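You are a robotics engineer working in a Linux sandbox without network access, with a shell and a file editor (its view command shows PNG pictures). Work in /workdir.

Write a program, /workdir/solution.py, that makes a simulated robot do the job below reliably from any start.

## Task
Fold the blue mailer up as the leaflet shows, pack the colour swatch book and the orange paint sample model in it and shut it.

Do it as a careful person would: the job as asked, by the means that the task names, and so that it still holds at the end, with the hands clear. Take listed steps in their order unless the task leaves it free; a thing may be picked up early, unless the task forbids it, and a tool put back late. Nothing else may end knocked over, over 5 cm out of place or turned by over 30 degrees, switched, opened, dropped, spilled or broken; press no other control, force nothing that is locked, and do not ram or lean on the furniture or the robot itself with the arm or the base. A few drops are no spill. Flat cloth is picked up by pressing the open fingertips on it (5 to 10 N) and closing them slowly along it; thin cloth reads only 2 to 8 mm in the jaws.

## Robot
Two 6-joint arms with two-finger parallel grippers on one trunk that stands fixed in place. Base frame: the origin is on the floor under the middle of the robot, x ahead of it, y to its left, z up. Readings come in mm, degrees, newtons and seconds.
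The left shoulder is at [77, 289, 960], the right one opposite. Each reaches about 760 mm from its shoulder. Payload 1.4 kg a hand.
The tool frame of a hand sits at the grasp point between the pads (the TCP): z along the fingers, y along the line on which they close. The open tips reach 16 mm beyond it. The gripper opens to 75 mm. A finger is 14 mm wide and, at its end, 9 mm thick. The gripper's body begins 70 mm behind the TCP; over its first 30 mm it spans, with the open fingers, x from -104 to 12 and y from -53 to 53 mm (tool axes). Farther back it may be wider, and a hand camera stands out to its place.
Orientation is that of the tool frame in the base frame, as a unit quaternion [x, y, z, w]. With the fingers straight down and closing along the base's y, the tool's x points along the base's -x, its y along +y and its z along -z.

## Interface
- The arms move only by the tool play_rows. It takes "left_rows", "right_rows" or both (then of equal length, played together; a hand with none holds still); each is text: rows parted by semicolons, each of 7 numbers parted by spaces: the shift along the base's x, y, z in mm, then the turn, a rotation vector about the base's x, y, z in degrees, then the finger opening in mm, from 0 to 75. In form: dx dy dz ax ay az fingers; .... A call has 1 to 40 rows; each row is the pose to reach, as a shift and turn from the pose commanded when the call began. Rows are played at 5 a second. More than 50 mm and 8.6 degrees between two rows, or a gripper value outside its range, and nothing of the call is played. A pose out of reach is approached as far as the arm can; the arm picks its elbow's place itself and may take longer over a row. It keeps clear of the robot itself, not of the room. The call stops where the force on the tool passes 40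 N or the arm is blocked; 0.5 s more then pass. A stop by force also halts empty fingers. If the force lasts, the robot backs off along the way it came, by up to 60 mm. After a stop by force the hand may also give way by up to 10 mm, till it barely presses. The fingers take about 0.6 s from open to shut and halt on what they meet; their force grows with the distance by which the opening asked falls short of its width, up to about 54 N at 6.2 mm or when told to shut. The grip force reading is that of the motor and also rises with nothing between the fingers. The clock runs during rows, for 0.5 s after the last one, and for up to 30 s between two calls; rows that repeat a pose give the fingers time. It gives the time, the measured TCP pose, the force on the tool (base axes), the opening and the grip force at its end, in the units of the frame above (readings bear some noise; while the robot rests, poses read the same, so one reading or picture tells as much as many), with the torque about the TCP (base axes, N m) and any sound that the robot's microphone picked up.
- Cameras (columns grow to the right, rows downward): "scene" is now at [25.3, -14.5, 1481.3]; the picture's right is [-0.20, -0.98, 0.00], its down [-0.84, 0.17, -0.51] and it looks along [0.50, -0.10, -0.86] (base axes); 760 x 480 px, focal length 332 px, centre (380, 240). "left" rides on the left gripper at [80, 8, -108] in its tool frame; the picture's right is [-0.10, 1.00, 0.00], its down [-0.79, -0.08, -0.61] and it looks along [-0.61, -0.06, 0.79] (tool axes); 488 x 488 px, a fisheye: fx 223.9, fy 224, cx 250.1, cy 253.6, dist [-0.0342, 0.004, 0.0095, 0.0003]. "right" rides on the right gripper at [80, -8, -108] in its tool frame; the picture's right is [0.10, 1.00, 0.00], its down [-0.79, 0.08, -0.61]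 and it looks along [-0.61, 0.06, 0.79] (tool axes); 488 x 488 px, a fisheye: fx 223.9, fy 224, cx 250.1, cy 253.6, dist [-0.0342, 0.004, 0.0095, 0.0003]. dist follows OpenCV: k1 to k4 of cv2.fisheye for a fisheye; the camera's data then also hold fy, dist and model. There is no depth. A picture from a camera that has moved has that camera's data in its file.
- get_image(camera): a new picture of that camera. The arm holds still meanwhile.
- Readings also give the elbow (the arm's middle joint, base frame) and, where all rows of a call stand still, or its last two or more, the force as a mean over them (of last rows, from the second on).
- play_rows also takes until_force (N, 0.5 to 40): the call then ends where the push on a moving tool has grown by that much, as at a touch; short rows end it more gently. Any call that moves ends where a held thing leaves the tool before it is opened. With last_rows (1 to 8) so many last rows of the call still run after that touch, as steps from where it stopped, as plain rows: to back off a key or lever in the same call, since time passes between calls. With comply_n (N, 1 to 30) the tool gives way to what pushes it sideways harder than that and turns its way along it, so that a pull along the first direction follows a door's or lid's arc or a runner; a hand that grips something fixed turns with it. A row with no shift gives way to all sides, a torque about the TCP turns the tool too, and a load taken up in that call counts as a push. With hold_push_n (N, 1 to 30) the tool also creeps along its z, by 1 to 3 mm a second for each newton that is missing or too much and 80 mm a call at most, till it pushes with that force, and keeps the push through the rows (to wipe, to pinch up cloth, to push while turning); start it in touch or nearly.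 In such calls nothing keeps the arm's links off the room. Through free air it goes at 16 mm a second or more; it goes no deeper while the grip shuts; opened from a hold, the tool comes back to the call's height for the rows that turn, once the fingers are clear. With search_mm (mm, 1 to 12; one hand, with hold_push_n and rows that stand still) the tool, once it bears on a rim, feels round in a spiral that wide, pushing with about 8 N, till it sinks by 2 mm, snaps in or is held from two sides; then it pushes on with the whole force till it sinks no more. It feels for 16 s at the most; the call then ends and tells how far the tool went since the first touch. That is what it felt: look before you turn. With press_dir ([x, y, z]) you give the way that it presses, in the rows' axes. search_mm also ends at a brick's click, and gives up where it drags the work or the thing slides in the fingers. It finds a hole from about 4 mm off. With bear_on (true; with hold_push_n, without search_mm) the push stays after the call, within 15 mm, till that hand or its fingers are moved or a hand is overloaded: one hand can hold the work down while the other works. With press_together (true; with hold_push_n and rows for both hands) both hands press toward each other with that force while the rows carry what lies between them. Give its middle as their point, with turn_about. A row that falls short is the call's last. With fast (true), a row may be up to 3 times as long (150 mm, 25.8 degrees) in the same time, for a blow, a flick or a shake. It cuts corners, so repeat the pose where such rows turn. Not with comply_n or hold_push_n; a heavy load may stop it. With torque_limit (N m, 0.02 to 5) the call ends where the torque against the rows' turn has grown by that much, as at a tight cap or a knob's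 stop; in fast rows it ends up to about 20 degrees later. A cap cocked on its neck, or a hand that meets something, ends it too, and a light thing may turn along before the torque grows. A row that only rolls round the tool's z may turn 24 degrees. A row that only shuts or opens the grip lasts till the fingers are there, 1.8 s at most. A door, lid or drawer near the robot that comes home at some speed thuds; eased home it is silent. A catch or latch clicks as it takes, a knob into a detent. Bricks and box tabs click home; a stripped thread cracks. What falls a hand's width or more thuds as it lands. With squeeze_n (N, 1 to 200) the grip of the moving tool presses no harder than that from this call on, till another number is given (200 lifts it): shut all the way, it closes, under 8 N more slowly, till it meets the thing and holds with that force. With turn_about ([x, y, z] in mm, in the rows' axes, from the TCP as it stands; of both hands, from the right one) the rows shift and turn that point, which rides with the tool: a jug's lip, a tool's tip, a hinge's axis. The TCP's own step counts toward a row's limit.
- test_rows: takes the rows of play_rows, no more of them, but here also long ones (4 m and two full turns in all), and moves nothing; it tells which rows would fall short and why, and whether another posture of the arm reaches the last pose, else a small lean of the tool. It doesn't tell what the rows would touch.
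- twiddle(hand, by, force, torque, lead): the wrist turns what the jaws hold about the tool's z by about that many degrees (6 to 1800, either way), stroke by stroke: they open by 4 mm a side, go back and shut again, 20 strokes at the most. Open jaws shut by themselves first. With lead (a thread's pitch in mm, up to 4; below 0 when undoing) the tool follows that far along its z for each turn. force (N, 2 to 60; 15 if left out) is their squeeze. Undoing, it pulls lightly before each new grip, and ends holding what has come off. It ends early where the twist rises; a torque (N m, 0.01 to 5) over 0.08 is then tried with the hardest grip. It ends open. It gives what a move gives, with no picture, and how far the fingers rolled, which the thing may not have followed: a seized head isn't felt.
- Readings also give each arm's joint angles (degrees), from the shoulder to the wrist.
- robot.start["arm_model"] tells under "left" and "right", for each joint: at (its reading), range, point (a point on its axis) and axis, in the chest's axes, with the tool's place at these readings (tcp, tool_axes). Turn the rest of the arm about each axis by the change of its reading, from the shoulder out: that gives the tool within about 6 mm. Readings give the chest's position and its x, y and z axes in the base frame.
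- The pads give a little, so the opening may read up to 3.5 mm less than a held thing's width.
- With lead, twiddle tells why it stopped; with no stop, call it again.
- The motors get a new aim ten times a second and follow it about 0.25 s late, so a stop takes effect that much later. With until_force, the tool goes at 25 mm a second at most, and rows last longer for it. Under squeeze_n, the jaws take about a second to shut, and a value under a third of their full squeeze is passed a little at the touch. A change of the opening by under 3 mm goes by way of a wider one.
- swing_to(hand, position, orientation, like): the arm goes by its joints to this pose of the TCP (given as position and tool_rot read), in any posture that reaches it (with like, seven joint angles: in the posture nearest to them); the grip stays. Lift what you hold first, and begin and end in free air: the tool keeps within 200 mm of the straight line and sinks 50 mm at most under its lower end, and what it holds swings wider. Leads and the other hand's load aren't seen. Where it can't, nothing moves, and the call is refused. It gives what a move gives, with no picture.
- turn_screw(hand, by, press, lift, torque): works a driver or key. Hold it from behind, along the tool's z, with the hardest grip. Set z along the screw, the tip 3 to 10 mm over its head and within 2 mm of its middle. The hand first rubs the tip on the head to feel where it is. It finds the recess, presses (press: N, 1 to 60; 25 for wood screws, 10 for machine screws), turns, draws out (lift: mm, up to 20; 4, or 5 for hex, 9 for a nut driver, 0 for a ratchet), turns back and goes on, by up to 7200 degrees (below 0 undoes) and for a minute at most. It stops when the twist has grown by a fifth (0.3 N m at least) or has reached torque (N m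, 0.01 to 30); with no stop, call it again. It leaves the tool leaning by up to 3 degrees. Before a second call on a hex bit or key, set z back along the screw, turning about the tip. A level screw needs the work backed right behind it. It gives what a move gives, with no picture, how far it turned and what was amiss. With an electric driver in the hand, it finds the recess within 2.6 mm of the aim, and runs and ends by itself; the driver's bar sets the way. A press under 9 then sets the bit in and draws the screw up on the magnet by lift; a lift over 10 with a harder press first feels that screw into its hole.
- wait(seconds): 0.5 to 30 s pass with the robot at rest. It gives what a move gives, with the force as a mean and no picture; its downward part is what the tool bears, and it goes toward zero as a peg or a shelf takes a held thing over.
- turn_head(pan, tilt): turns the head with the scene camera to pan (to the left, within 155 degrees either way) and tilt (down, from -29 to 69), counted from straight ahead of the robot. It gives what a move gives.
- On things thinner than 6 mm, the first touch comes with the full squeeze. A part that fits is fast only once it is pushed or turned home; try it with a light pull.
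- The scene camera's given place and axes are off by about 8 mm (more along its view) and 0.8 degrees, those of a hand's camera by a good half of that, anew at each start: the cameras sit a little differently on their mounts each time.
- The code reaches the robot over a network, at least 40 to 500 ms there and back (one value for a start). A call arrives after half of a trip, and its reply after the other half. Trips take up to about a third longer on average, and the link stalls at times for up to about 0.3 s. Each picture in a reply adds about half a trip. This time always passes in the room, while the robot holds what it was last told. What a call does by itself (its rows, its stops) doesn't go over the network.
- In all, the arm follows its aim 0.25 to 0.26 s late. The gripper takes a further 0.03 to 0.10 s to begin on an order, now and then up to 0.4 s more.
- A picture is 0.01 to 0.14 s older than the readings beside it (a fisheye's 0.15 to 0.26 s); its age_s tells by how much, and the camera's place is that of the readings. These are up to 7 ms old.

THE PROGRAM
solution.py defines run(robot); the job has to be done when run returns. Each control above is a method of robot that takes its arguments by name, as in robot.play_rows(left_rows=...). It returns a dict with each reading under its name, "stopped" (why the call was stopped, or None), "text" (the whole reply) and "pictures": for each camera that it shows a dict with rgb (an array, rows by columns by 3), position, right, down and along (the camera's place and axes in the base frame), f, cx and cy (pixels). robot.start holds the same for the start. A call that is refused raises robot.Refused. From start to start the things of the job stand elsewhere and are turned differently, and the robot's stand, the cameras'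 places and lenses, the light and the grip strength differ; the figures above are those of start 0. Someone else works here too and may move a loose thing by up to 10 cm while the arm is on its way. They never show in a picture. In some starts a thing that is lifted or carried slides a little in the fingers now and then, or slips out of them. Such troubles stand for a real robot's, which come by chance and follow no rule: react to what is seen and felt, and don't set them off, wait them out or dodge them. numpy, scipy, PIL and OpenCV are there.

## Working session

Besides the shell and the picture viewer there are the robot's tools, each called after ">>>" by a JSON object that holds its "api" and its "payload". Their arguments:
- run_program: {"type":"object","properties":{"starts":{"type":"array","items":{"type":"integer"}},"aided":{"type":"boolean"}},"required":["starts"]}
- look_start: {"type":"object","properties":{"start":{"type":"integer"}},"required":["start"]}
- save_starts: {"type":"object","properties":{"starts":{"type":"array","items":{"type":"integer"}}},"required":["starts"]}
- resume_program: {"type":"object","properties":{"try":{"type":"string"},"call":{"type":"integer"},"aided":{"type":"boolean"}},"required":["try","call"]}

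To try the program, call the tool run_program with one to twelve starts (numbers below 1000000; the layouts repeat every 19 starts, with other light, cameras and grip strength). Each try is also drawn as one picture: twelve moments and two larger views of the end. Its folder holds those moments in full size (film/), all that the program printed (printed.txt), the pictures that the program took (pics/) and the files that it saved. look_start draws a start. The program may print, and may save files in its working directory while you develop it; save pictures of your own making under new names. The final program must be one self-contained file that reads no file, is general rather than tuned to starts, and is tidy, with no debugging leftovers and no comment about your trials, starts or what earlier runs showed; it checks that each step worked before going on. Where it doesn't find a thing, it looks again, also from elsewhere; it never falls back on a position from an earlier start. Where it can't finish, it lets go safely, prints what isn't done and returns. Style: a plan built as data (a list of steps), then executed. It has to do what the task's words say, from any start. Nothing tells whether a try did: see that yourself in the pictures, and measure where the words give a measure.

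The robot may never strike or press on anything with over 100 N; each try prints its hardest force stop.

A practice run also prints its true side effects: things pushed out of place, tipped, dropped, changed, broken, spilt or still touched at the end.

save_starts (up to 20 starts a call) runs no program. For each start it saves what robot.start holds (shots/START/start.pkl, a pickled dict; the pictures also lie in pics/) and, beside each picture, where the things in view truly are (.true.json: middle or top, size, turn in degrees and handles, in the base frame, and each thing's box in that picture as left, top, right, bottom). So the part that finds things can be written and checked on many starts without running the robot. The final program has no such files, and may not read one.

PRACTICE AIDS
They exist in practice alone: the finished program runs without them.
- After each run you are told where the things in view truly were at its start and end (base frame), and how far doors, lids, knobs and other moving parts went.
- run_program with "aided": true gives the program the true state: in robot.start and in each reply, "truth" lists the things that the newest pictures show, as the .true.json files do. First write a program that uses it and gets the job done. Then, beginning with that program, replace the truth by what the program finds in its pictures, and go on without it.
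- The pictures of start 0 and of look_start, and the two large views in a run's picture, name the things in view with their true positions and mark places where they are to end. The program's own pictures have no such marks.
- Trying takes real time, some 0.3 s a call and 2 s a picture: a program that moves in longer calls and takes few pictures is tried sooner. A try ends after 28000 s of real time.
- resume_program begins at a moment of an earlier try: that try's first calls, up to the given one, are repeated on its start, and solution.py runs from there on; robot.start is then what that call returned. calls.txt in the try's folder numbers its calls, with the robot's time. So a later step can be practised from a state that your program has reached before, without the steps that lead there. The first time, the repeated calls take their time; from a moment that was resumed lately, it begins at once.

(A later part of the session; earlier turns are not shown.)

>>> {"api": "run_program", "payload": {"starts": [61,19,29,24,25,37,28,26,33,27], "aided": true}}

```text
start 61: the program ran to its end; ended at 418 s after 237 calls; force stops 0; side effects: sample box lid is still touched; sample box right dust is still touched; sample box left inner is still touched; picture: runs/035_start61/film.png
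truly, at the start (base frame, mm): blue mailer middle [452.0, 178.0, 741.0], turned -66.0 degrees; colour swatch book middle [567.0, -295.0, 752.0], turned -179.0 degrees; blue mailer inside top [456.0, 180.0, 743.0], turned -66.0 degrees; orange paint sample model middle [562.0, -219.0, 753.0], turned -174.0 degrees; blue mailer left inner wall middle [376.0, 348.0, 741.0], turned to -0.0 degrees (shut 90.0, open 0.0); blue mailer left wall top middle [390.0, 318.0, 741.0], turned to -0.0 degrees (shut 90.0, open 0.0); blue mailer left outer wall middle [404.0, 287.0, 741.0], turned to -0.0 degrees (shut 90.0, open 0.0); blue mailer left back ear middle [482.0, 309.0, 741.0], turned to 0.0 degrees (shut 90.0, open 0.0); blue mailer left front ear middle [335.0, 243.0, 741.0], turned to -0.0 degrees (shut 90.0, open 0.0); blue mailer left lid wing middle [560.0, 335.0, 741.0], turned to 0.0 degrees (shut 90.0, open 0.0); white sample tray middle [565.0, -259.0, 745.0], turned -177.0 degrees; blue mailer back wall middle [527.0, 211.0, 741.0], turned to -0.0 degrees (shut 90.0, open 0.0); blue mailer front wall middle [377.0, 145.0, 741.0], turned to 0.0 degrees (shut 90.0, open 0.0); blue mailer lid middle [600.0, 244.0, 741.0], turned to -0.0 degrees (shut 90.0, open 0.0)
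truly, at the end (base frame, mm): blue mailer middle [451.0, 131.0, 743.0], turned -91.0 degrees; colour swatch book middle [567.0, -295.0, 752.0], turned -179.0 degrees; blue mailer inside top [455.0, 131.0, 744.0], turned -91.0 degrees; orange paint sample model middle [562.0, -219.0, 753.0], turned -174.0 degrees; blue mailer right lid wing middle [505.0, 32.0, 854.0], turned to -0.2 degrees (shut 90.0, open 0.0); blue mailer left inner wall middle [452.0, 253.0, 801.0], turned to 67.4 degrees (shut 90.0, open 0.0); blue mailer left lid wing middle [486.0, 216.0, 850.0], turned to 71.3 degrees (shut 90.0, open 0.0); blue mailer left front ear middle [420.0, 220.0, 772.0], turned to 82.7 degrees (shut 90.0, open 0.0); blue mailer tuck flap middle [500.0, 133.0, 929.0], turned to -0.6 degrees (shut 90.0, open 0.0); blue mailer lid middle [506.0, 132.0, 853.0], turned to 12.3 degrees (shut 90.0, open 0.0); blue mailer left wall top middle [452.0, 272.0, 777.0], turned to 35.2 degrees (shut 90.0, open 0.0); blue mailer left back ear middle [485.0, 220.0, 773.0], turned to 78.8 degrees (shut 90.0, open 0.0); blue mailer left outer wall middle [452.0, 245.0, 758.0], turned to 32.8 degrees (shut 90.0, open 0.0); blue mailer front wall middle [397.0, 132.0, 773.0], turned to 85.6 degrees (shut 90.0, open 0.0); blue mailer right back ear middle [505.0, 23.0, 773.0], turned to -1.1 degrees (shut 90.0, open 0.0); blue mailer back wall middle [506.0, 131.0, 773.0], turned to 82.4 degrees (shut 90.0, open 0.0)
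truly, parts that move: blue mailer left inner wall turns from 90 (shut) to 0 (open) degrees: -0 at the start, -0 to 119 on the way, 67.4 at the end; blue mailer left wall top turns from 90 (shut) to 0 (open) degrees: -0 at the start, -0 to 91.3 on the way, 35.2 at the end; blue mailer left outer wall turns from 90 (shut) to 0 (open) degrees: -0 at the start, -0 to 90.4 on the way, 32.8 at the end; blue mailer left back ear turns from 90 (shut) to 0 (open) degrees: 0 at the start, -1.2 to 133.9 on the way, 78.8 at the end; blue mailer left front ear turns from 90 (shut) to 0 (open) degrees: -0 at the start, -24.4 to 140.4 on the way, 82.7 at the end; blue mailer left lid wing turns from 90 (shut) to 0 (open) degrees: 0 at the start, 0 to 156.3 on the way, 71.3 at the end; blue mailer back wall turns from 90 (shut) to 0 (open) degrees: -0 at the start, -0 to 139.6 on the way, 82.4 at the end; blue mailer front wall turns from 90 (shut) to 0 (open) degrees: 0 at the start, 0 to 147 on the way, 85.6 at the end

start 19: the program ran to its end; ended at 539 s after 302 calls; force stops 0; side effects: sample box front is still touched; picture: runs/035_start19/film.png
truly, at the start (base frame, mm): blue mailer middle [473.0, 72.0, 741.0], turned -33.0 degrees; colour swatch book middle [445.0, -289.0, 752.0], turned 86.0 degrees; blue mailer inside top [475.0, 75.0, 743.0], turned -33.0 degrees; orange paint sample model middle [521.0, -292.0, 753.0], turned 91.0 degrees; blue mailer left front ear middle [339.0, 63.0, 741.0], turned to -0.0 degrees (shut 90.0, open 0.0); blue mailer left outer wall middle [373.0, 137.0, 741.0], turned to -0.0 degrees (shut 90.0, open 0.0); blue mailer left wall top middle [345.0, 155.0, 741.0], turned to -0.0 degrees (shut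 90.0, open 0.0); blue mailer left inner wall middle [317.0, 173.0, 741.0], turned to -0.0 degrees (shut 90.0, open 0.0); blue mailer front wall middle [428.0, 4.0, 741.0], turned to 0.0 degrees (shut 90.0, open 0.0); blue mailer left back ear middle [427.0, 198.0, 741.0], turned to 0.0 degrees (shut 90.0, open 0.0); blue mailer back wall middle [518.0, 141.0, 741.0], turned to -0.0 degrees (shut 90.0, open 0.0); blue mailer left lid wing middle [478.0, 262.0, 741.0], turned to 0.0 degrees (shut 90.0, open 0.0); blue mailer right front ear middle [519.0, -54.0, 741.0], turned to -0.0 degrees (shut 90.0, open 0.0); blue mailer right outer wall middle [573.0, 7.0, 741.0], turned to -0.0 degrees (shut 90.0, open 0.0); blue mailer lid middle [561.0, 208.0, 741.0], turned to -0.0 degrees (shut 90.0, open 0.0); blue mailer right back ear middle [607.0, 81.0, 741.0], turned to 0.0 degrees (shut 90.0, open 0.0)
truly, at the end (base frame, mm): blue mailer middle [460.0, 26.0, 742.0], turned -87.0 degrees; colour swatch book middle [445.0, -289.0, 752.0], turned 86.0 degrees; blue mailer inside top [464.0, 26.0, 743.0], turned -87.0 degrees; orange paint sample model middle [521.0, -292.0, 753.0], turned 91.0 degrees; blue mailer left front ear middle [428.0, 109.0, 770.0], turned to 89.4 degrees (shut 90.0, open 0.0); blue mailer left wall top middle [456.0, 111.0, 803.0], turned to 85.4 degrees (shut 90.0, open 0.0); blue mailer right inner wall middle [468.0, -154.0, 761.0], turned to -0.5 degrees (shut 90.0, open 0.0); blue mailer left inner wall middle [456.0, 107.0, 773.0], turned to 93.9 degrees (shut 90.0, open 0.0); blue mailer left outer wall middle [456.0, 114.0, 772.0], turned to 89.5 degrees (shut 90.0, open 0.0); blue mailer right wall top middle [467.0, -127.0,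 744.0], turned to 33.3 degrees (shut 90.0, open 0.0); blue mailer front wall middle [409.0, 23.0, 772.0], turned to 91.3 degrees (shut 90.0, open 0.0); blue mailer left back ear middle [489.0, 112.0, 773.0], turned to 89.6 degrees (shut 90.0, open 0.0); blue mailer left lid wing middle [496.0, 107.0, 853.0], turned to 82.6 degrees (shut 90.0, open 0.0); blue mailer right outer wall middle [465.0, -93.0, 742.0], turned to 0.0 degrees (shut 90.0, open 0.0); white sample tray middle [481.0, -291.0, 745.0], turned 88.0 degrees; blue mailer right back ear middle [506.0, -75.0, 772.0], turned to 38.6 degrees (shut 90.0, open 0.0)
truly, parts that move: blue mailer left front ear turns from 90 (shut) to 0 (open) degrees: -0 at the start, -17.5 to 134.6 on the way, 89.4 at the end; blue mailer left outer wall turns from 90 (shut) to 0 (open) degrees: -0 at the start, -0 to 90.8 on the way, 89.5 at the end; blue mailer left wall top turns from 90 (shut) to 0 (open) degrees: -0 at the start, -0 to 92.7 on the way, 85.4 at the end; blue mailer left inner wall turns from 90 (shut) to 0 (open) degrees: -0 at the start, -0.1 to 109.5 on the way, 93.9 at the end; blue mailer front wall turns from 90 (shut) to 0 (open) degrees: 0 at the start, 0 to 144.4 on the way, 91.3 at the end; blue mailer left back ear turns from 90 (shut) to 0 (open) degrees: 0 at the start, -1.1 to 133.3 on the way, 89.6 at the end; blue mailer back wall turns from 90 (shut) to 0 (open) degrees: -0 at the start, -0.3 to 138.6 on the way, 82.8 at the end; blue mailer left lid wing turns from 90 (shut) to 0 (open) degrees: 0 at the start, 0 to 119.2 on the way, 82.6 at the end

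start 29: the program ran to its end; ended at 596 s after 360 calls; force stops 0; side effects: sample box lid is still touched; sample box flap is still touched; picture: runs/035_start29/film.png
truly, at the start (base frame, mm): blue mailer middle [439.0, 159.0, 741.0], turned -115.0 degrees; colour swatch book middle [530.0, -186.0, 752.0], turned -82.0 degrees; blue mailer inside top [443.0, 157.0, 743.0], turned -115.0 degrees; orange paint sample model middle [455.0, -199.0, 753.0], turned -77.0 degrees; blue mailer front wall middle [365.0, 193.0, 741.0], turned to 0.0 degrees (shut 90.0, open 0.0); blue mailer right front ear middle [321.0, 95.0, 741.0], turned to -0.0 degrees (shut 90.0, open 0.0); blue mailer right outer wall middle [389.0, 51.0, 741.0], turned to -0.0 degrees (shut 90.0, open 0.0); blue mailer left front ear middle [411.0, 290.0, 741.0], turned to -0.0 degrees (shut 90.0, open 0.0); blue mailer right wall top middle [375.0, 20.0, 741.0], turned to -0.0 degrees (shut 90.0, open 0.0); blue mailer back wall middle [514.0, 124.0, 741.0], turned to -0.0 degrees (shut 90.0, open 0.0); blue mailer left outer wall middle [489.0, 267.0, 741.0], turned to -0.0 degrees (shut 90.0, open 0.0); blue mailer right inner wall middle [361.0, -10.0, 741.0], turned to -0.0 degrees (shut 90.0, open 0.0); blue mailer right back ear middle [467.0, 27.0, 741.0], turned to 0.0 degrees (shut 90.0, open 0.0); blue mailer left wall top middle [503.0, 297.0, 741.0], turned to -0.0 degrees (shut 90.0, open 0.0); blue mailer left back ear middle [557.0, 222.0, 741.0], turned to 0.0 degrees (shut 90.0, open 0.0); blue mailer left inner wall middle [517.0, 327.0, 741.0], turned to -0.0 degrees (shut 90.0, open 0.0)
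truly, at the end (base frame, mm): blue mailer middle [408.0, 152.0, 742.0], turned -72.0 degrees; colour swatch book middle [530.0, -186.0, 752.0], turned -82.0 degrees; blue mailer inside top [411.0, 153.0, 744.0], turned -72.0 degrees; orange paint sample model middle [455.0, -199.0, 753.0], turned -77.0 degrees; blue mailer right lid wing middle [483.0, 75.0, 851.0], turned to 31.6 degrees (shut 90.0, open 0.0); blue mailer tuck flap middle [463.0, 170.0, 928.0], turned to -0.1 degrees (shut 90.0, open 0.0); blue mailer left lid wing middle [419.0, 239.0, 851.0], turned to 84.9 degrees (shut 90.0, open 0.0); blue mailer lid middle [465.0, 170.0, 852.0], turned to 10.2 degrees (shut 90.0, open 0.0); blue mailer right front ear middle [408.0, 61.0, 771.0], turned to 85.7 degrees (shut 90.0, open 0.0); blue mailer right back ear middle [467.0, 79.0, 774.0], turned to 83.9 degrees (shut 90.0, open 0.0); blue mailer right outer wall middle [444.0, 39.0, 748.0], turned to 11.7 degrees (shut 90.0, open 0.0); blue mailer right wall top middle [454.0, 8.0, 757.0], turned to 28.9 degrees (shut 90.0, open 0.0); blue mailer right inner wall middle [462.0, -16.0, 778.0], turned to -0.6 degrees (shut 90.0, open 0.0); blue mailer left wall top middle [382.0, 233.0, 804.0], turned to 79.1 degrees (shut 90.0, open 0.0); blue mailer front wall middle [360.0, 136.0, 773.0], turned to 91.1 degrees (shut 90.0, open 0.0); blue mailer back wall middle [461.0, 169.0, 772.0], turned to 81.7 degrees (shut 90.0, open 0.0)
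truly, parts that move: blue mailer front wall turns from 90 (shut) to 0 (open) degrees: 0 at the start, 0 to 146.5 on the way, 91.1 at the end; blue mailer right front ear turns from 90 (shut) to 0 (open) degrees: -0 at the start, -23 to 145.2 on the way, 85.7 at the end; blue mailer right outer wall turns from 90 (shut) to 0 (open) degrees: -0 at the start, -1.2 to 90.4 on the way, 11.7 at the end; blue mailer left front ear turns from 90 (shut) to 0 (open) degrees: -0 at the start, -23 to 142.5 on the way, 89.5 at the end; blue mailer right wall top turns from 90 (shut) to 0 (open) degrees: -0 at the start, -0.1 to 148.3 on the way, 28.9 at the end; blue mailer back wall turns from 90 (shut) to 0 (open) degrees: -0 at the start, -0.1 to 139.9 on the way, 81.7 at the end; blue mailer left outer wall turns from 90 (shut) to 0 (open) degrees: -0 at the start, -0 to 90.5 on the way, 89.6 at the end; blue mailer right inner wall turns from 90 (shut) to 0 (open) degrees: -0 at the start, -3.2 to 9.7 on the way, -0.6 at the end

start 24: the program ran to its end; ended at 393 s after 235 calls; force stops 0; side effects: sample box lid is still touched; sample box right dust is still touched; picture: runs/035_start24/film.png
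truly, at the start (base frame, mm): blue mailer middle [428.0, 197.0, 741.0], turned -106.0 degrees; colour swatch book middle [508.0, -290.0, 752.0], turned -148.0 degrees; blue mailer inside top [432.0, 196.0, 743.0], turned -106.0 degrees; orange paint sample model middle [466.0, -227.0, 753.0], turned -143.0 degrees; blue mailer right front ear middle [321.0, 116.0, 741.0], turned to -0.0 degrees (shut 90.0, open 0.0); blue mailer right outer wall middle [395.0, 82.0, 741.0], turned to -0.0 degrees (shut 90.0, open 0.0); blue mailer right wall top middle [386.0, 50.0, 741.0], turned to -0.0 degrees (shut 90.0, open 0.0); blue mailer front wall middle [350.0, 219.0, 741.0], turned to 0.0 degrees (shut 90.0, open 0.0); blue mailer right inner wall middle [377.0, 18.0, 741.0], turned to -0.0 degrees (shut 90.0, open 0.0); blue mailer right back ear middle [476.0, 71.0, 741.0], turned to 0.0 degrees (shut 90.0, open 0.0); blue mailer back wall middle [507.0, 174.0, 741.0], turned to -0.0 degrees (shut 90.0, open 0.0); blue mailer left front ear middle [380.0, 322.0, 741.0], turned to -0.0 degrees (shut 90.0, open 0.0); blue mailer left outer wall middle [461.0, 311.0, 741.0], turned to -0.0 degrees (shut 90.0, open 0.0); blue mailer right lid wing middle [557.0, 56.0, 741.0], turned to 0.0 degrees (shut 90.0, open 0.0); blue mailer left wall top middle [470.0, 344.0, 741.0], turned to -0.0 degrees (shut 90.0, open 0.0); blue mailer left back ear middle [535.0, 278.0, 741.0], turned to 0.0 degrees (shut 90.0, open 0.0)
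truly, at the end (base frame, mm): blue mailer middle [446.0, 51.0, 741.0], turned -97.0 degrees; colour swatch book middle [510.0, -301.0, 752.0], turned -150.0 degrees; blue mailer inside top [450.0, 51.0, 743.0], turned -97.0 degrees; orange paint sample model middle [470.0, -237.0, 753.0], turned -145.0 degrees; blue mailer left lid wing middle [500.0, 131.0, 849.0], turned to 68.2 degrees (shut 90.0, open 0.0); blue mailer right lid wing middle [498.0, -55.0, 850.0], turned to -0.2 degrees (shut 90.0, open 0.0); blue mailer left inner wall middle [461.0, 173.0, 793.0], turned to 65.6 degrees (shut 90.0, open 0.0); blue mailer left front ear middle [425.0, 141.0, 772.0], turned to 85.0 degrees (shut 90.0, open 0.0); blue mailer lid middle [510.0, 44.0, 850.0], turned to 18.2 degrees (shut 90.0, open 0.0); blue mailer tuck flap middle [506.0, 44.0, 927.0], turned to -1.2 degrees (shut 90.0, open 0.0); blue mailer left back ear middle [494.0, 135.0, 775.0], turned to 79.5 degrees (shut 90.0, open 0.0); blue mailer left outer wall middle [460.0, 167.0, 755.0], turned to 25.2 degrees (shut 90.0, open 0.0); blue mailer left wall top middle [464.0, 195.0, 771.0], turned to 50.0 degrees (shut 90.0, open 0.0); blue mailer front wall middle [392.0, 58.0, 772.0], turned to 85.1 degrees (shut 90.0, open 0.0); blue mailer right back ear middle [492.0, -63.0, 769.0], turned to -0.9 degrees (shut 90.0, open 0.0); blue mailer back wall middle [505.0, 44.0, 771.0], turned to 75.2 degrees (shut 90.0, open 0.0)
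truly, parts that move: blue mailer right front ear turns from 90 (shut) to 0 (open) degrees: -0 at the start, -21.7 to -0 on the way, -8.6 at the end; blue mailer right outer wall turns from 90 (shut) to 0 (open) degrees: -0 at the start, -0 to 0.9 on the way, 0.7 at the end; blue mailer right wall top turns from 90 (shut) to 0 (open) degrees: -0 at the start, -0.1 to 0.2 on the way, 0.1 at the end; blue mailer front wall turns from 90 (shut) to 0 (open) degrees: 0 at the start, 0 to 146 on the way, 85.1 at the end; blue mailer right inner wall turns from 90 (shut) to 0 (open) degrees: -0 at the start, -0.1 to -0 on the way, -0.1 at the end; blue mailer right back ear turns from 90 (shut) to 0 (open) degrees: 0 at the start, -8.6 to 0.1 on the way, -0.9 at the end; blue mailer back wall turns from 90 (shut) to 0 (open) degrees: -0 at the start, -0.2 to 140.4 on the way, 75.2 at the end; blue mailer left front ear turns from 90 (shut) to 0 (open) degrees: -0 at the start, -21.7 to 144.2 on the way, 85 at the end

start 25: the program ran to its end; ended at 449 s after 238 calls; force stops 0; side effects: sample box lid is still touched; sample box right dust is still touched; sample box left inner is still touched; picture: runs/035_start25/film.png
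truly, at the start (base frame, mm): blue mailer middle [481.0, 114.0, 741.0], turned -77.0 degrees; colour swatch book middle [475.0, -227.0, 752.0], turned -91.0 degrees; blue mailer inside top [485.0, 115.0, 743.0], turned -77.0 degrees; orange paint sample model middle [399.0, -228.0, 753.0], turned -86.0 degrees; blue mailer left inner wall middle [438.0, 295.0, 741.0], turned to -0.0 degrees (shut 90.0, open 0.0); blue mailer left wall top middle [446.0, 263.0, 741.0], turned to -0.0 degrees (shut 90.0, open 0.0); blue mailer left outer wall middle [454.0, 230.0, 741.0], turned to -0.0 degrees (shut 90.0, open 0.0); blue mailer left front ear middle [378.0, 200.0, 741.0], turned to -0.0 degrees (shut 90.0, open 0.0); blue mailer left back ear middle [535.0, 237.0, 741.0], turned to 0.0 degrees (shut 90.0, open 0.0); white sample tray middle [439.0, -228.0, 745.0], turned -89.0 degrees; blue mailer left lid wing middle [616.0, 248.0, 741.0], turned to 0.0 degrees (shut 90.0, open 0.0)
truly, at the end (base frame, mm): blue mailer middle [423.0, 67.0, 743.0], turned -91.0 degrees; colour swatch book middle [474.0, -250.0, 752.0], turned -89.0 degrees; blue mailer inside top [427.0, 67.0, 745.0], turned -91.0 degrees; orange paint sample model middle [399.0, -254.0, 753.0], turned -84.0 degrees; blue mailer left inner wall middle [425.0, 168.0, 810.0], turned to -19.8 degrees (shut 90.0, open 0.0); blue mailer right lid wing middle [486.0, -32.0, 855.0], turned to 0.2 degrees (shut 90.0, open 0.0); blue mailer left lid wing middle [476.0, 162.0, 850.0], turned to 39.6 degrees (shut 90.0, open 0.0); blue mailer left wall top middle [425.0, 192.0, 788.0], turned to 108.4 degrees (shut 90.0, open 0.0); blue mailer left front ear middle [382.0, 161.0, 776.0], turned to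 69.5 degrees (shut 90.0, open 0.0); blue mailer tuck flap middle [488.0, 69.0, 929.0], turned to -1.4 degrees (shut 90.0, open 0.0); blue mailer lid middle [488.0, 68.0, 852.0], turned to 14.9 degrees (shut 90.0, open 0.0); blue mailer left back ear middle [462.0, 158.0, 775.0], turned to 74.6 degrees (shut 90.0, open 0.0); blue mailer left outer wall middle [425.0, 176.0, 764.0], turned to 49.5 degrees (shut 90.0, open 0.0); blue mailer front wall middle [360.0, 69.0, 772.0], turned to 68.8 degrees (shut 90.0, open 0.0); blue mailer back wall middle [482.0, 66.0, 773.0], turned to 75.9 degrees (shut 90.0, open 0.0); blue mailer right back ear middle [478.0, -41.0, 774.0], turned to 1.2 degrees (shut 90.0, open 0.0)
truly, parts that move: blue mailer left inner wall turns from 90 (shut) to 0 (open) degrees: -0 at the start, -57.7 to 10.9 on the way, -19.8 at the end; blue mailer left wall top turns from 90 (shut) to 0 (open) degrees: -0 at the start, -0.1 to 156.4 on the way, 108.4 at the end; blue mailer left outer wall turns from 90 (shut) to 0 (open) degrees: -0 at the start, -0.1 to 98 on the way, 49.5 at the end; blue mailer left front ear turns from 90 (shut) to 0 (open) degrees: -0 at the start, -18.6 to 137.8 on the way, 69.5 at the end; blue mailer left back ear turns from 90 (shut) to 0 (open) degrees: 0 at the start, -1.1 to 127.2 on the way, 74.6 at the end; blue mailer left lid wing turns from 90 (shut) to 0 (open) degrees: 0 at the start, 0 to 165.5 on the way, 39.6 at the end; blue mailer front wall turns from 90 (shut) to 0 (open) degrees: 0 at the start, 0 to 144.8 on the way, 68.8 at the end; blue mailer back wall turns from 90 (shut) to 0 (open) degrees: -0 at the start, -0.1 to 139.5 on the way, 75.9 at the end

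start 37: the program ran to its end; ended at 657 s after 378 calls; force stops 0; side effects: sample box lid is still touched; sample box flap is still touched; sample box right inner is still touched; picture: runs/035_start37/film.png
truly, at the start (base frame, mm): blue mailer middle [461.0, 132.0, 741.0], turned -63.0 degrees; colour swatch book middle [522.0, -256.0, 752.0], turned -155.0 degrees; blue mailer inside top [465.0, 134.0, 743.0], turned -63.0 degrees; orange paint sample model middle [487.0, -188.0, 753.0], turned -150.0 degrees; blue mailer left front ear middle [340.0, 191.0, 741.0], turned to -0.0 degrees (shut 90.0, open 0.0); blue mailer front wall middle [388.0, 95.0, 741.0], turned to 0.0 degrees (shut 90.0, open 0.0); blue mailer left outer wall middle [406.0, 238.0, 741.0], turned to -0.0 degrees (shut 90.0, open 0.0); blue mailer left wall top middle [391.0, 268.0, 741.0], turned to -0.0 degrees (shut 90.0, open 0.0); blue mailer left inner wall middle [376.0, 297.0, 741.0], turned to -0.0 degrees (shut 90.0, open 0.0); blue mailer left back ear middle [483.0, 264.0, 741.0], turned to 0.0 degrees (shut 90.0, open 0.0); blue mailer back wall middle [534.0, 170.0, 741.0], turned to -0.0 degrees (shut 90.0, open 0.0); blue mailer right front ear middle [439.0, 0.0, 741.0], turned to -0.0 degrees (shut 90.0, open 0.0); blue mailer right outer wall middle [516.0, 26.0, 741.0], turned to -0.0 degrees (shut 90.0, open 0.0); blue mailer left lid wing middle [560.0, 295.0, 741.0], turned to 0.0 degrees (shut 90.0, open 0.0); blue mailer right back ear middle [582.0, 73.0, 741.0], turned to 0.0 degrees (shut 90.0, open 0.0); blue mailer right wall top middle [531.0, -4.0, 741.0], turned to -0.0 degrees (shut 90.0, open 0.0)
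truly, at the end (base frame, mm): blue mailer middle [405.0, 84.0, 743.0], turned -75.0 degrees; colour swatch book middle [522.0, -256.0, 752.0], turned -155.0 degrees; blue mailer inside top [409.0, 85.0, 745.0], turned -75.0 degrees; orange paint sample model middle [487.0, -188.0, 753.0], turned -150.0 degrees; blue mailer right inner wall middle [432.0, -19.0, 836.0], turned to -14.9 degrees (shut 90.0, open 0.0); blue mailer right wall top middle [433.0, -21.0, 803.0], turned to 36.3 degrees (shut 90.0, open 0.0); blue mailer left lid wing middle [412.0, 173.0, 855.0], turned to 66.7 degrees (shut 90.0, open 0.0); blue mailer tuck flap middle [451.0, 94.0, 932.0], turned to 0.1 degrees (shut 90.0, open 0.0); blue mailer lid middle [454.0, 96.0, 855.0], turned to 3.6 degrees (shut 90.0, open 0.0); blue mailer right lid wing middle [478.0, 0.0, 853.0], turned to 6.6 degrees (shut 90.0, open 0.0); blue mailer right front ear middle [397.0, -7.0, 772.0], turned to 86.6 degrees (shut 90.0, open 0.0); blue mailer right outer wall middle [431.0, -11.0, 771.0], turned to 70.4 degrees (shut 90.0, open 0.0); blue mailer right back ear middle [456.0, 9.0, 772.0], turned to 87.3 degrees (shut 90.0, open 0.0); blue mailer left wall top middle [382.0, 165.0, 806.0], turned to 80.1 degrees (shut 90.0, open 0.0); blue mailer front wall middle [353.0, 70.0, 773.0], turned to 86.3 degrees (shut 90.0, open 0.0); blue mailer left back ear middle [411.0, 174.0, 775.0], turned to 89.4 degrees (shut 90.0, open 0.0)
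truly, parts that move: blue mailer left front ear turns from 90 (shut) to 0 (open) degrees: -0 at the start, -18.1 to 135.2 on the way, 89.5 at the end; blue mailer front wall turns from 90 (shut) to 0 (open) degrees: 0 at the start, 0 to 144.7 on the way, 86.3 at the end; blue mailer left outer wall turns from 90 (shut) to 0 (open) degrees: -0 at the start, -0 to 90.7 on the way, 89.6 at the end; blue mailer left wall top turns from 90 (shut) to 0 (open) degrees: -0 at the start, -0.1 to 94.4 on the way, 80.1 at the end; blue mailer left inner wall turns from 90 (shut) to 0 (open) degrees: -0 at the start, -0.1 to 110.5 on the way, 99.7 at the end; blue mailer left back ear turns from 90 (shut) to 0 (open) degrees: 0 at the start, -1.2 to 136.8 on the way, 89.4 at the end; blue mailer back wall turns from 90 (shut) to 0 (open) degrees: -0 at the start, -0.3 to 140.2 on the way, 88 at the end; blue mailer right front ear turns from 90 (shut) to 0 (open) degrees: -0 at the start, -18.1 to 142.6 on the way, 86.6 at the end

start 28: the program ran to its end; ended at 459 s after 252 calls; force stops 0; side effects: sample box lid is still touched; sample box flap is still touched; sample box right dust is still touched; picture: runs/035_start28/film.png
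truly, at the start (base frame, mm): blue mailer middle [462.0, 254.0, 741.0], turned -53.0 degrees; colour swatch book middle [508.0, -80.0, 752.0], turned 168.0 degrees; blue mailer inside top [465.0, 257.0, 743.0], turned -53.0 degrees; orange paint sample model middle [521.0, -5.0, 753.0], turned 173.0 degrees; blue mailer left front ear middle [333.0, 292.0, 741.0], turned to -0.0 degrees (shut 90.0, open 0.0); blue mailer front wall middle [397.0, 205.0, 741.0], turned to 0.0 degrees (shut 90.0, open 0.0); blue mailer left outer wall middle [390.0, 349.0, 741.0], turned to -0.0 degrees (shut 90.0, open 0.0); blue mailer left wall top middle [370.0, 376.0, 741.0], turned to -0.0 degrees (shut 90.0, open 0.0); blue mailer left inner wall middle [350.0, 403.0, 741.0], turned to -0.0 degrees (shut 90.0, open 0.0); blue mailer right front ear middle [462.0, 120.0, 741.0], turned to -0.0 degrees (shut 90.0, open 0.0); blue mailer left back ear middle [461.0, 389.0, 741.0], turned to 0.0 degrees (shut 90.0, open 0.0); blue mailer back wall middle [527.0, 304.0, 741.0], turned to -0.0 degrees (shut 90.0, open 0.0); blue mailer right outer wall middle [534.0, 159.0, 741.0], turned to -0.0 degrees (shut 90.0, open 0.0); blue mailer right wall top middle [554.0, 132.0, 741.0], turned to -0.0 degrees (shut 90.0, open 0.0); blue mailer right back ear middle [591.0, 217.0, 741.0], turned to 0.0 degrees (shut 90.0, open 0.0); blue mailer left lid wing middle [532.0, 431.0, 741.0], turned to 0.0 degrees (shut 90.0, open 0.0)
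truly, at the end (base frame, mm): blue mailer middle [361.0, 42.0, 742.0], turned -105.0 degrees; colour swatch book middle [508.0, -80.0, 752.0], turned 168.0 degrees; blue mailer inside top [365.0, 41.0, 743.0], turned -105.0 degrees; orange paint sample model middle [521.0, -5.0, 753.0], turned 173.0 degrees; blue mailer right lid wing middle [398.0, -70.0, 850.0], turned to 0.7 degrees (shut 90.0, open 0.0); blue mailer left lid wing middle [424.0, 111.0, 848.0], turned to 74.9 degrees (shut 90.0, open 0.0); blue mailer left inner wall middle [392.0, 158.0, 792.0], turned to 65.3 degrees (shut 90.0, open 0.0); blue mailer left front ear middle [354.0, 135.0, 772.0], turned to 82.4 degrees (shut 90.0, open 0.0); blue mailer tuck flap middle [419.0, 27.0, 926.0], turned to -0.9 degrees (shut 90.0, open 0.0); blue mailer lid middle [424.0, 26.0, 850.0], turned to 20.3 degrees (shut 90.0, open 0.0); blue mailer left back ear middle [420.0, 116.0, 776.0], turned to 86.6 degrees (shut 90.0, open 0.0); blue mailer left wall top middle [398.0, 181.0, 772.0], turned to 54.6 degrees (shut 90.0, open 0.0); blue mailer left outer wall middle [391.0, 154.0, 755.0], turned to 26.6 degrees (shut 90.0, open 0.0); blue mailer front wall middle [309.0, 56.0, 772.0], turned to 85.8 degrees (shut 90.0, open 0.0); blue mailer right back ear middle [391.0, -77.0, 769.0], turned to -0.7 degrees (shut 90.0, open 0.0); blue mailer back wall middle [419.0, 27.0, 771.0], turned to 73.9 degrees (shut 90.0, open 0.0)
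truly, parts that move: blue mailer left front ear turns from 90 (shut) to 0 (open) degrees: -0 at the start, -25 to 140.4 on the way, 82.4 at the end; blue mailer front wall turns from 90 (shut) to 0 (open) degrees: 0 at the start, 0 to 147.2 on the way, 85.8 at the end; blue mailer left outer wall turns from 90 (shut) to 0 (open) degrees: -0 at the start, -1.4 to 90.5 on the way, 26.6 at the end; blue mailer left wall top turns from 90 (shut) to 0 (open) degrees: -0 at the start, -0.1 to 96.8 on the way, 54.6 at the end; blue mailer left inner wall turns from 90 (shut) to 0 (open) degrees: -0 at the start, -0.1 to 111.7 on the way, 65.3 at the end; blue mailer right front ear turns from 90 (shut) to 0 (open) degrees: -0 at the start, -25 to -0 on the way, -10.6 at the end; blue mailer left back ear turns from 90 (shut) to 0 (open) degrees: 0 at the start, -1.1 to 146 on the way, 86.6 at the end; blue mailer back wall turns from 90 (shut) to 0 (open) degrees: -0 at the start, -0 to 139.9 on the way, 73.9 at the end

start 26: the program ran to its end; ended at 474 s after 256 calls; force stops 0; side effects: none; picture: runs/035_start26/film.png
truly, at the start (base frame, mm): blue mailer middle [377.0, 293.0, 741.0], turned -120.0 degrees; colour swatch book middle [551.0, -155.0, 752.0], turned -147.0 degrees; blue mailer inside top [380.0, 291.0, 743.0], turned -120.0 degrees; orange paint sample model middle [508.0, -93.0, 753.0], turned -142.0 degrees; blue mailer right outer wall middle [317.0, 190.0, 741.0], turned to -0.0 degrees (shut 90.0, open 0.0); blue mailer right front ear middle [253.0, 240.0, 741.0], turned to -0.0 degrees (shut 90.0, open 0.0); blue mailer right wall top middle [300.0, 161.0, 741.0], turned to -0.0 degrees (shut 90.0, open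 0.0); blue mailer front wall middle [306.0, 334.0, 741.0], turned to 0.0 degrees (shut 90.0, open 0.0); blue mailer right inner wall middle [284.0, 132.0, 741.0], turned to -0.0 degrees (shut 90.0, open 0.0); blue mailer right back ear middle [393.0, 160.0, 741.0], turned to 0.0 degrees (shut 90.0, open 0.0); blue mailer back wall middle [448.0, 252.0, 741.0], turned to -0.0 degrees (shut 90.0, open 0.0); blue mailer left front ear middle [361.0, 427.0, 741.0], turned to -0.0 degrees (shut 90.0, open 0.0); blue mailer right lid wing middle [468.0, 126.0, 741.0], turned to 0.0 degrees (shut 90.0, open 0.0); blue mailer left outer wall middle [436.0, 396.0, 741.0], turned to -0.0 degrees (shut 90.0, open 0.0); blue mailer lid middle [518.0, 212.0, 741.0], turned to -0.0 degrees (shut 90.0, open 0.0); blue mailer left back ear middle [500.0, 346.0, 741.0], turned to 0.0 degrees (shut 90.0, open 0.0)
truly, at the end (base frame, mm): blue mailer middle [336.0, 272.0, 742.0], turned -85.0 degrees; colour swatch book middle [550.0, -160.0, 752.0], turned -149.0 degrees; blue mailer inside top [340.0, 272.0, 743.0], turned -85.0 degrees; orange paint sample model middle [508.0, -97.0, 753.0], turned -144.0 degrees; blue mailer left inner wall middle [324.0, 410.0, 791.0], turned to 67.5 degrees (shut 90.0, open 0.0); blue mailer left front ear middle [289.0, 358.0, 776.0], turned to 78.1 degrees (shut 90.0, open 0.0); blue mailer left wall top middle [324.0, 421.0, 762.0], turned to 30.7 degrees (shut 90.0, open 0.0); blue mailer left lid wing middle [397.0, 363.0, 851.0], turned to 65.8 degrees (shut 90.0, open 0.0); blue mailer left outer wall middle [326.0, 389.0, 750.0], turned to 16.6 degrees (shut 90.0, open 0.0); blue mailer left back ear middle [371.0, 364.0, 777.0],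 turned to 79.7 degrees (shut 90.0, open 0.0); blue mailer front wall middle [275.0, 267.0, 770.0], turned to 71.6 degrees (shut 90.0, open 0.0); blue mailer lid middle [423.0, 279.0, 846.0], turned to 10.2 degrees (shut 90.0, open 0.0); blue mailer tuck flap middle [441.0, 280.0, 921.0], turned to 0.8 degrees (shut 90.0, open 0.0); blue mailer back wall middle [399.0, 277.0, 770.0], turned to 66.3 degrees (shut 90.0, open 0.0); blue mailer right front ear middle [280.0, 160.0, 768.0], turned to -9.9 degrees (shut 90.0, open 0.0); blue mailer right lid wing middle [431.0, 180.0, 846.0], turned to 0.6 degrees (shut 90.0, open 0.0)
truly, parts that move: blue mailer right outer wall turns from 90 (shut) to 0 (open) degrees: -0 at the start, -0.5 to 2.5 on the way, 0.2 at the end; blue mailer right front ear turns from 90 (shut) to 0 (open) degrees: -0 at the start, -25.8 to -0 on the way, -9.9 at the end; blue mailer right wall top turns from 90 (shut) to 0 (open) degrees: -0 at the start, -0.2 to 2.4 on the way, 0 at the end; blue mailer front wall turns from 90 (shut) to 0 (open) degrees: 0 at the start, 0 to 147.5 on the way, 71.6 at the end; blue mailer right inner wall turns from 90 (shut) to 0 (open) degrees: -0 at the start, -0.1 to 2 on the way, 1.2 at the end; blue mailer right back ear turns from 90 (shut) to 0 (open) degrees: 0 at the start, -7.5 to 0.3 on the way, -1 at the end; blue mailer back wall turns from 90 (shut) to 0 (open) degrees: -0 at the start, -1.1 to 139.8 on the way, 66.3 at the end; blue mailer left front ear turns from 90 (shut) to 0 (open) degrees: -0 at the start, -25.8 to 141.7 on the way, 78.1 at the end

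start 33: the program ran to its end; ended at 176 s after 138 calls; force stops 0; side effects: none; picture: runs/035_start33/film.png
truly, at the start (base frame, mm): blue mailer middle [427.0, 276.0, 741.0], turned -70.0 degrees; colour swatch book middle [502.0, -77.0, 752.0], turned -67.0 degrees; blue mailer inside top [431.0, 277.0, 743.0], turned -70.0 degrees; orange paint sample model middle [434.0, -110.0, 753.0], turned -62.0 degrees; blue mailer front wall middle [351.0, 248.0, 741.0], turned to 0.0 degrees (shut 90.0, open 0.0); blue mailer left front ear middle [315.0, 349.0, 741.0], turned to -0.0 degrees (shut 90.0, open 0.0); blue mailer left outer wall middle [387.0, 388.0, 741.0], turned to -0.0 degrees (shut 90.0, open 0.0); blue mailer right front ear middle [388.0, 147.0, 741.0], turned to -0.0 degrees (shut 90.0, open 0.0); blue mailer left wall top middle [375.0, 420.0, 741.0], turned to -0.0 degrees (shut 90.0, open 0.0); blue mailer left inner wall middle [364.0, 450.0, 741.0], turned to -0.0 degrees (shut 90.0, open 0.0); blue mailer right outer wall middle [468.0, 164.0, 741.0], turned to -0.0 degrees (shut 90.0, open 0.0); blue mailer back wall middle [505.0, 304.0, 741.0], turned to -0.0 degrees (shut 90.0, open 0.0); blue mailer left back ear middle [466.0, 404.0, 741.0], turned to 0.0 degrees (shut 90.0, open 0.0); blue mailer right wall top middle [479.0, 132.0, 741.0], turned to -0.0 degrees (shut 90.0, open 0.0); blue mailer right back ear middle [540.0, 202.0, 741.0], turned to 0.0 degrees (shut 90.0, open 0.0); blue mailer right inner wall middle [491.0, 101.0, 741.0], turned to -0.0 degrees (shut 90.0, open 0.0)
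truly, at the end (base frame, mm): blue mailer middle [474.0, 304.0, 742.0], turned -77.0 degrees; colour swatch book middle [502.0, -77.0, 752.0], turned -67.0 degrees; blue mailer inside top [478.0, 305.0, 743.0], turned -77.0 degrees; orange paint sample model middle [434.0, -110.0, 753.0], turned -62.0 degrees; blue mailer left front ear middle [371.0, 390.0, 742.0], turned to 1.3 degrees (shut 90.0, open 0.0); blue mailer front wall middle [395.0, 285.0, 742.0], turned to 0.1 degrees (shut 90.0, open 0.0); blue mailer left outer wall middle [446.0, 420.0, 742.0], turned to 0.1 degrees (shut 90.0, open 0.0); blue mailer left wall top middle [438.0, 453.0, 742.0], turned to -0.0 degrees (shut 90.0, open 0.0); blue mailer left inner wall middle [431.0, 485.0, 742.0], turned to -0.0 degrees (shut 90.0, open 0.0); blue mailer left back ear middle [527.0, 427.0, 742.0], turned to 0.3 degrees (shut 90.0, open 0.0); blue mailer right front ear middle [421.0, 181.0, 742.0], turned to 1.1 degrees (shut 90.0, open 0.0); blue mailer back wall middle [554.0, 323.0, 742.0], turned to -0.0 degrees (shut 90.0, open 0.0); blue mailer right outer wall middle [502.0, 188.0, 742.0], turned to 0.1 degrees (shut 90.0, open 0.0); blue mailer right wall top middle [510.0, 155.0, 742.0], turned to -0.1 degrees (shut 90.0, open 0.0); blue mailer left lid wing middle [609.0, 438.0, 742.0], turned to 0.4 degrees (shut 90.0, open 0.0); blue mailer right back ear middle [577.0, 218.0, 742.0], turned to 0.6 degrees (shut 90.0, open 0.0)
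truly, parts that move: blue mailer front wall turns from 90 (shut) to 0 (open) degrees: 0 at the start, 0 to 0.5 on the way, 0.1 at the end; blue mailer left front ear turns from 90 (shut) to 0 (open) degrees: -0 at the start, -0 to 1.3 on the way, 1.3 at the end; blue mailer left outer wall turns from 90 (shut) to 0 (open) degrees: -0 at the start, -0 to 0.3 on the way, 0.1 at the end; blue mailer right front ear turns from 90 (shut) to 0 (open) degrees: -0 at the start, -0 to 1.1 on the way, 1.1 at the end; blue mailer left wall top turns from 90 (shut) to 0 (open) degrees: -0 at the start, -0 to -0 on the way, -0 at the end; blue mailer left inner wall turns from 90 (shut) to 0 (open) degrees: -0 at the start, -0 to -0 on the way, -0 at the end; blue mailer right outer wall turns from 90 (shut) to 0 (open) degrees: -0 at the start, -0 to 0.3 on the way, 0.1 at the end; blue mailer back wall turns from 90 (shut) to 0 (open) degrees: -0 at the start, -0 to -0 on the way, -0 at the end

start 27: the program ran to its end; ended at 505 s after 259 calls; force stops 0; side effects: sample box front is still touched; sample box left dust is still touched; sample box left side is still touched; sample box left inner is still touched; picture: runs/035_start27/film.png
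truly, at the start (base frame, mm): blue mailer middle [421.0, 258.0, 741.0], turned -178.0 degrees; colour swatch book middle [315.0, -107.0, 752.0], turned 8.0 degrees; blue mailer inside top [421.0, 254.0, 743.0], turned -178.0 degrees; orange paint sample model middle [328.0, -182.0, 753.0], turned 13.0 degrees; white sample tray middle [321.0, -143.0, 745.0], turned 10.0 degrees; blue mailer right outer wall middle [302.0, 255.0, 741.0], turned to -0.0 degrees (shut 90.0, open 0.0); blue mailer right wall top middle [268.0, 254.0, 741.0], turned to -0.0 degrees (shut 90.0, open 0.0); blue mailer right back ear middle [316.0, 174.0, 741.0], turned to 0.0 degrees (shut 90.0, open 0.0); blue mailer right inner wall middle [235.0, 252.0, 741.0], turned to -0.0 degrees (shut 90.0, open 0.0); blue mailer right lid wing middle [327.0, 93.0, 741.0], turned to 0.0 degrees (shut 90.0, open 0.0); blue mailer right front ear middle [311.0, 336.0, 741.0], turned to -0.0 degrees (shut 90.0, open 0.0); blue mailer tuck flap middle [428.0, 19.0, 741.0], turned to -0.0 degrees (shut 90.0, open 0.0); blue mailer back wall middle [423.0, 176.0, 741.0], turned to -0.0 degrees (shut 90.0, open 0.0); blue mailer front wall middle [418.0, 340.0, 741.0], turned to 0.0 degrees (shut 90.0, open 0.0); blue mailer lid middle [426.0, 96.0, 741.0], turned to -0.0 degrees (shut 90.0, open 0.0); blue mailer left back ear middle [531.0, 181.0, 741.0], turned to 0.0 degrees (shut 90.0, open 0.0)
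truly, at the end (base frame, mm): blue mailer middle [274.0, 384.0, 883.0], turned -89.0 degrees; colour swatch book middle [298.0, -114.0, 752.0], turned 13.0 degrees; orange paint sample model middle [317.0, -187.0, 753.0], turned 18.0 degrees; blue mailer left front ear middle [261.0, 433.0, 967.0], turned to 89.1 degrees (shut 90.0, open 0.0); blue mailer left outer wall middle [290.0, 448.0, 950.0], turned to 88.7 degrees (shut 90.0, open 0.0); blue mailer left inner wall middle [294.0, 429.0, 946.0], turned to 94.0 degrees (shut 90.0, open 0.0); blue mailer left wall top middle [308.0, 433.0, 972.0], turned to 60.1 degrees (shut 90.0, open 0.0); blue mailer front wall middle [241.0, 355.0, 932.0], turned to 76.3 degrees (shut 90.0, open 0.0); blue mailer back wall middle [340.0, 388.0, 877.0], turned to 76.5 degrees (shut 90.0, open 0.0); blue mailer left lid wing middle [378.0, 425.0, 983.0], turned to 69.0 degrees (shut 90.0, open 0.0); blue mailer lid middle [395.0, 359.0, 928.0], turned to 5.4 degrees (shut 90.0, open 0.0); blue mailer right front ear middle [239.0, 263.0, 878.0], turned to -7.8 degrees (shut 90.0, open 0.0); blue mailer right outer wall middle [270.0, 287.0, 817.0], turned to -19.5 degrees (shut 90.0, open 0.0); blue mailer right back ear middle [340.0, 296.0, 822.0], turned to -0.8 degrees (shut 90.0, open 0.0); blue mailer tuck flap middle [445.0, 330.0, 978.0], turned to -0.9 degrees (shut 90.0, open 0.0); blue mailer right lid wing middle [395.0, 273.0, 878.0], turned to 0.9 degrees (shut 90.0, open 0.0)
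truly, parts that move: blue mailer right outer wall turns from 90 (shut) to 0 (open) degrees: -0 at the start, -27.5 to 2.6 on the way, -19.5 at the end; blue mailer right wall top turns from 90 (shut) to 0 (open) degrees: -0 at the start, -0 to 16 on the way, 3.3 at the end; blue mailer right back ear turns from 90 (shut) to 0 (open) degrees: 0 at the start, -7.3 to 0.3 on the way, -0.8 at the end; blue mailer right inner wall turns from 90 (shut) to 0 (open) degrees: -0 at the start, -0 to 65 on the way, 38.7 at the end; blue mailer right lid wing turns from 90 (shut) to 0 (open) degrees: 0 at the start, 0 to 1.5 on the way, 0.9 at the end; blue mailer right front ear turns from 90 (shut) to 0 (open) degrees: -0 at the start, -25.3 to -0 on the way, -7.8 at the end; blue mailer tuck flap turns from 90 (shut) to 0 (open) degrees: -0 at the start, -1.3 to 2 on the way, -0.9 at the end; blue mailer back wall turns from 90 (shut) to 0 (open) degrees: -0 at the start, -0.1 to 139.8 on the way, 76.5 at the end
```

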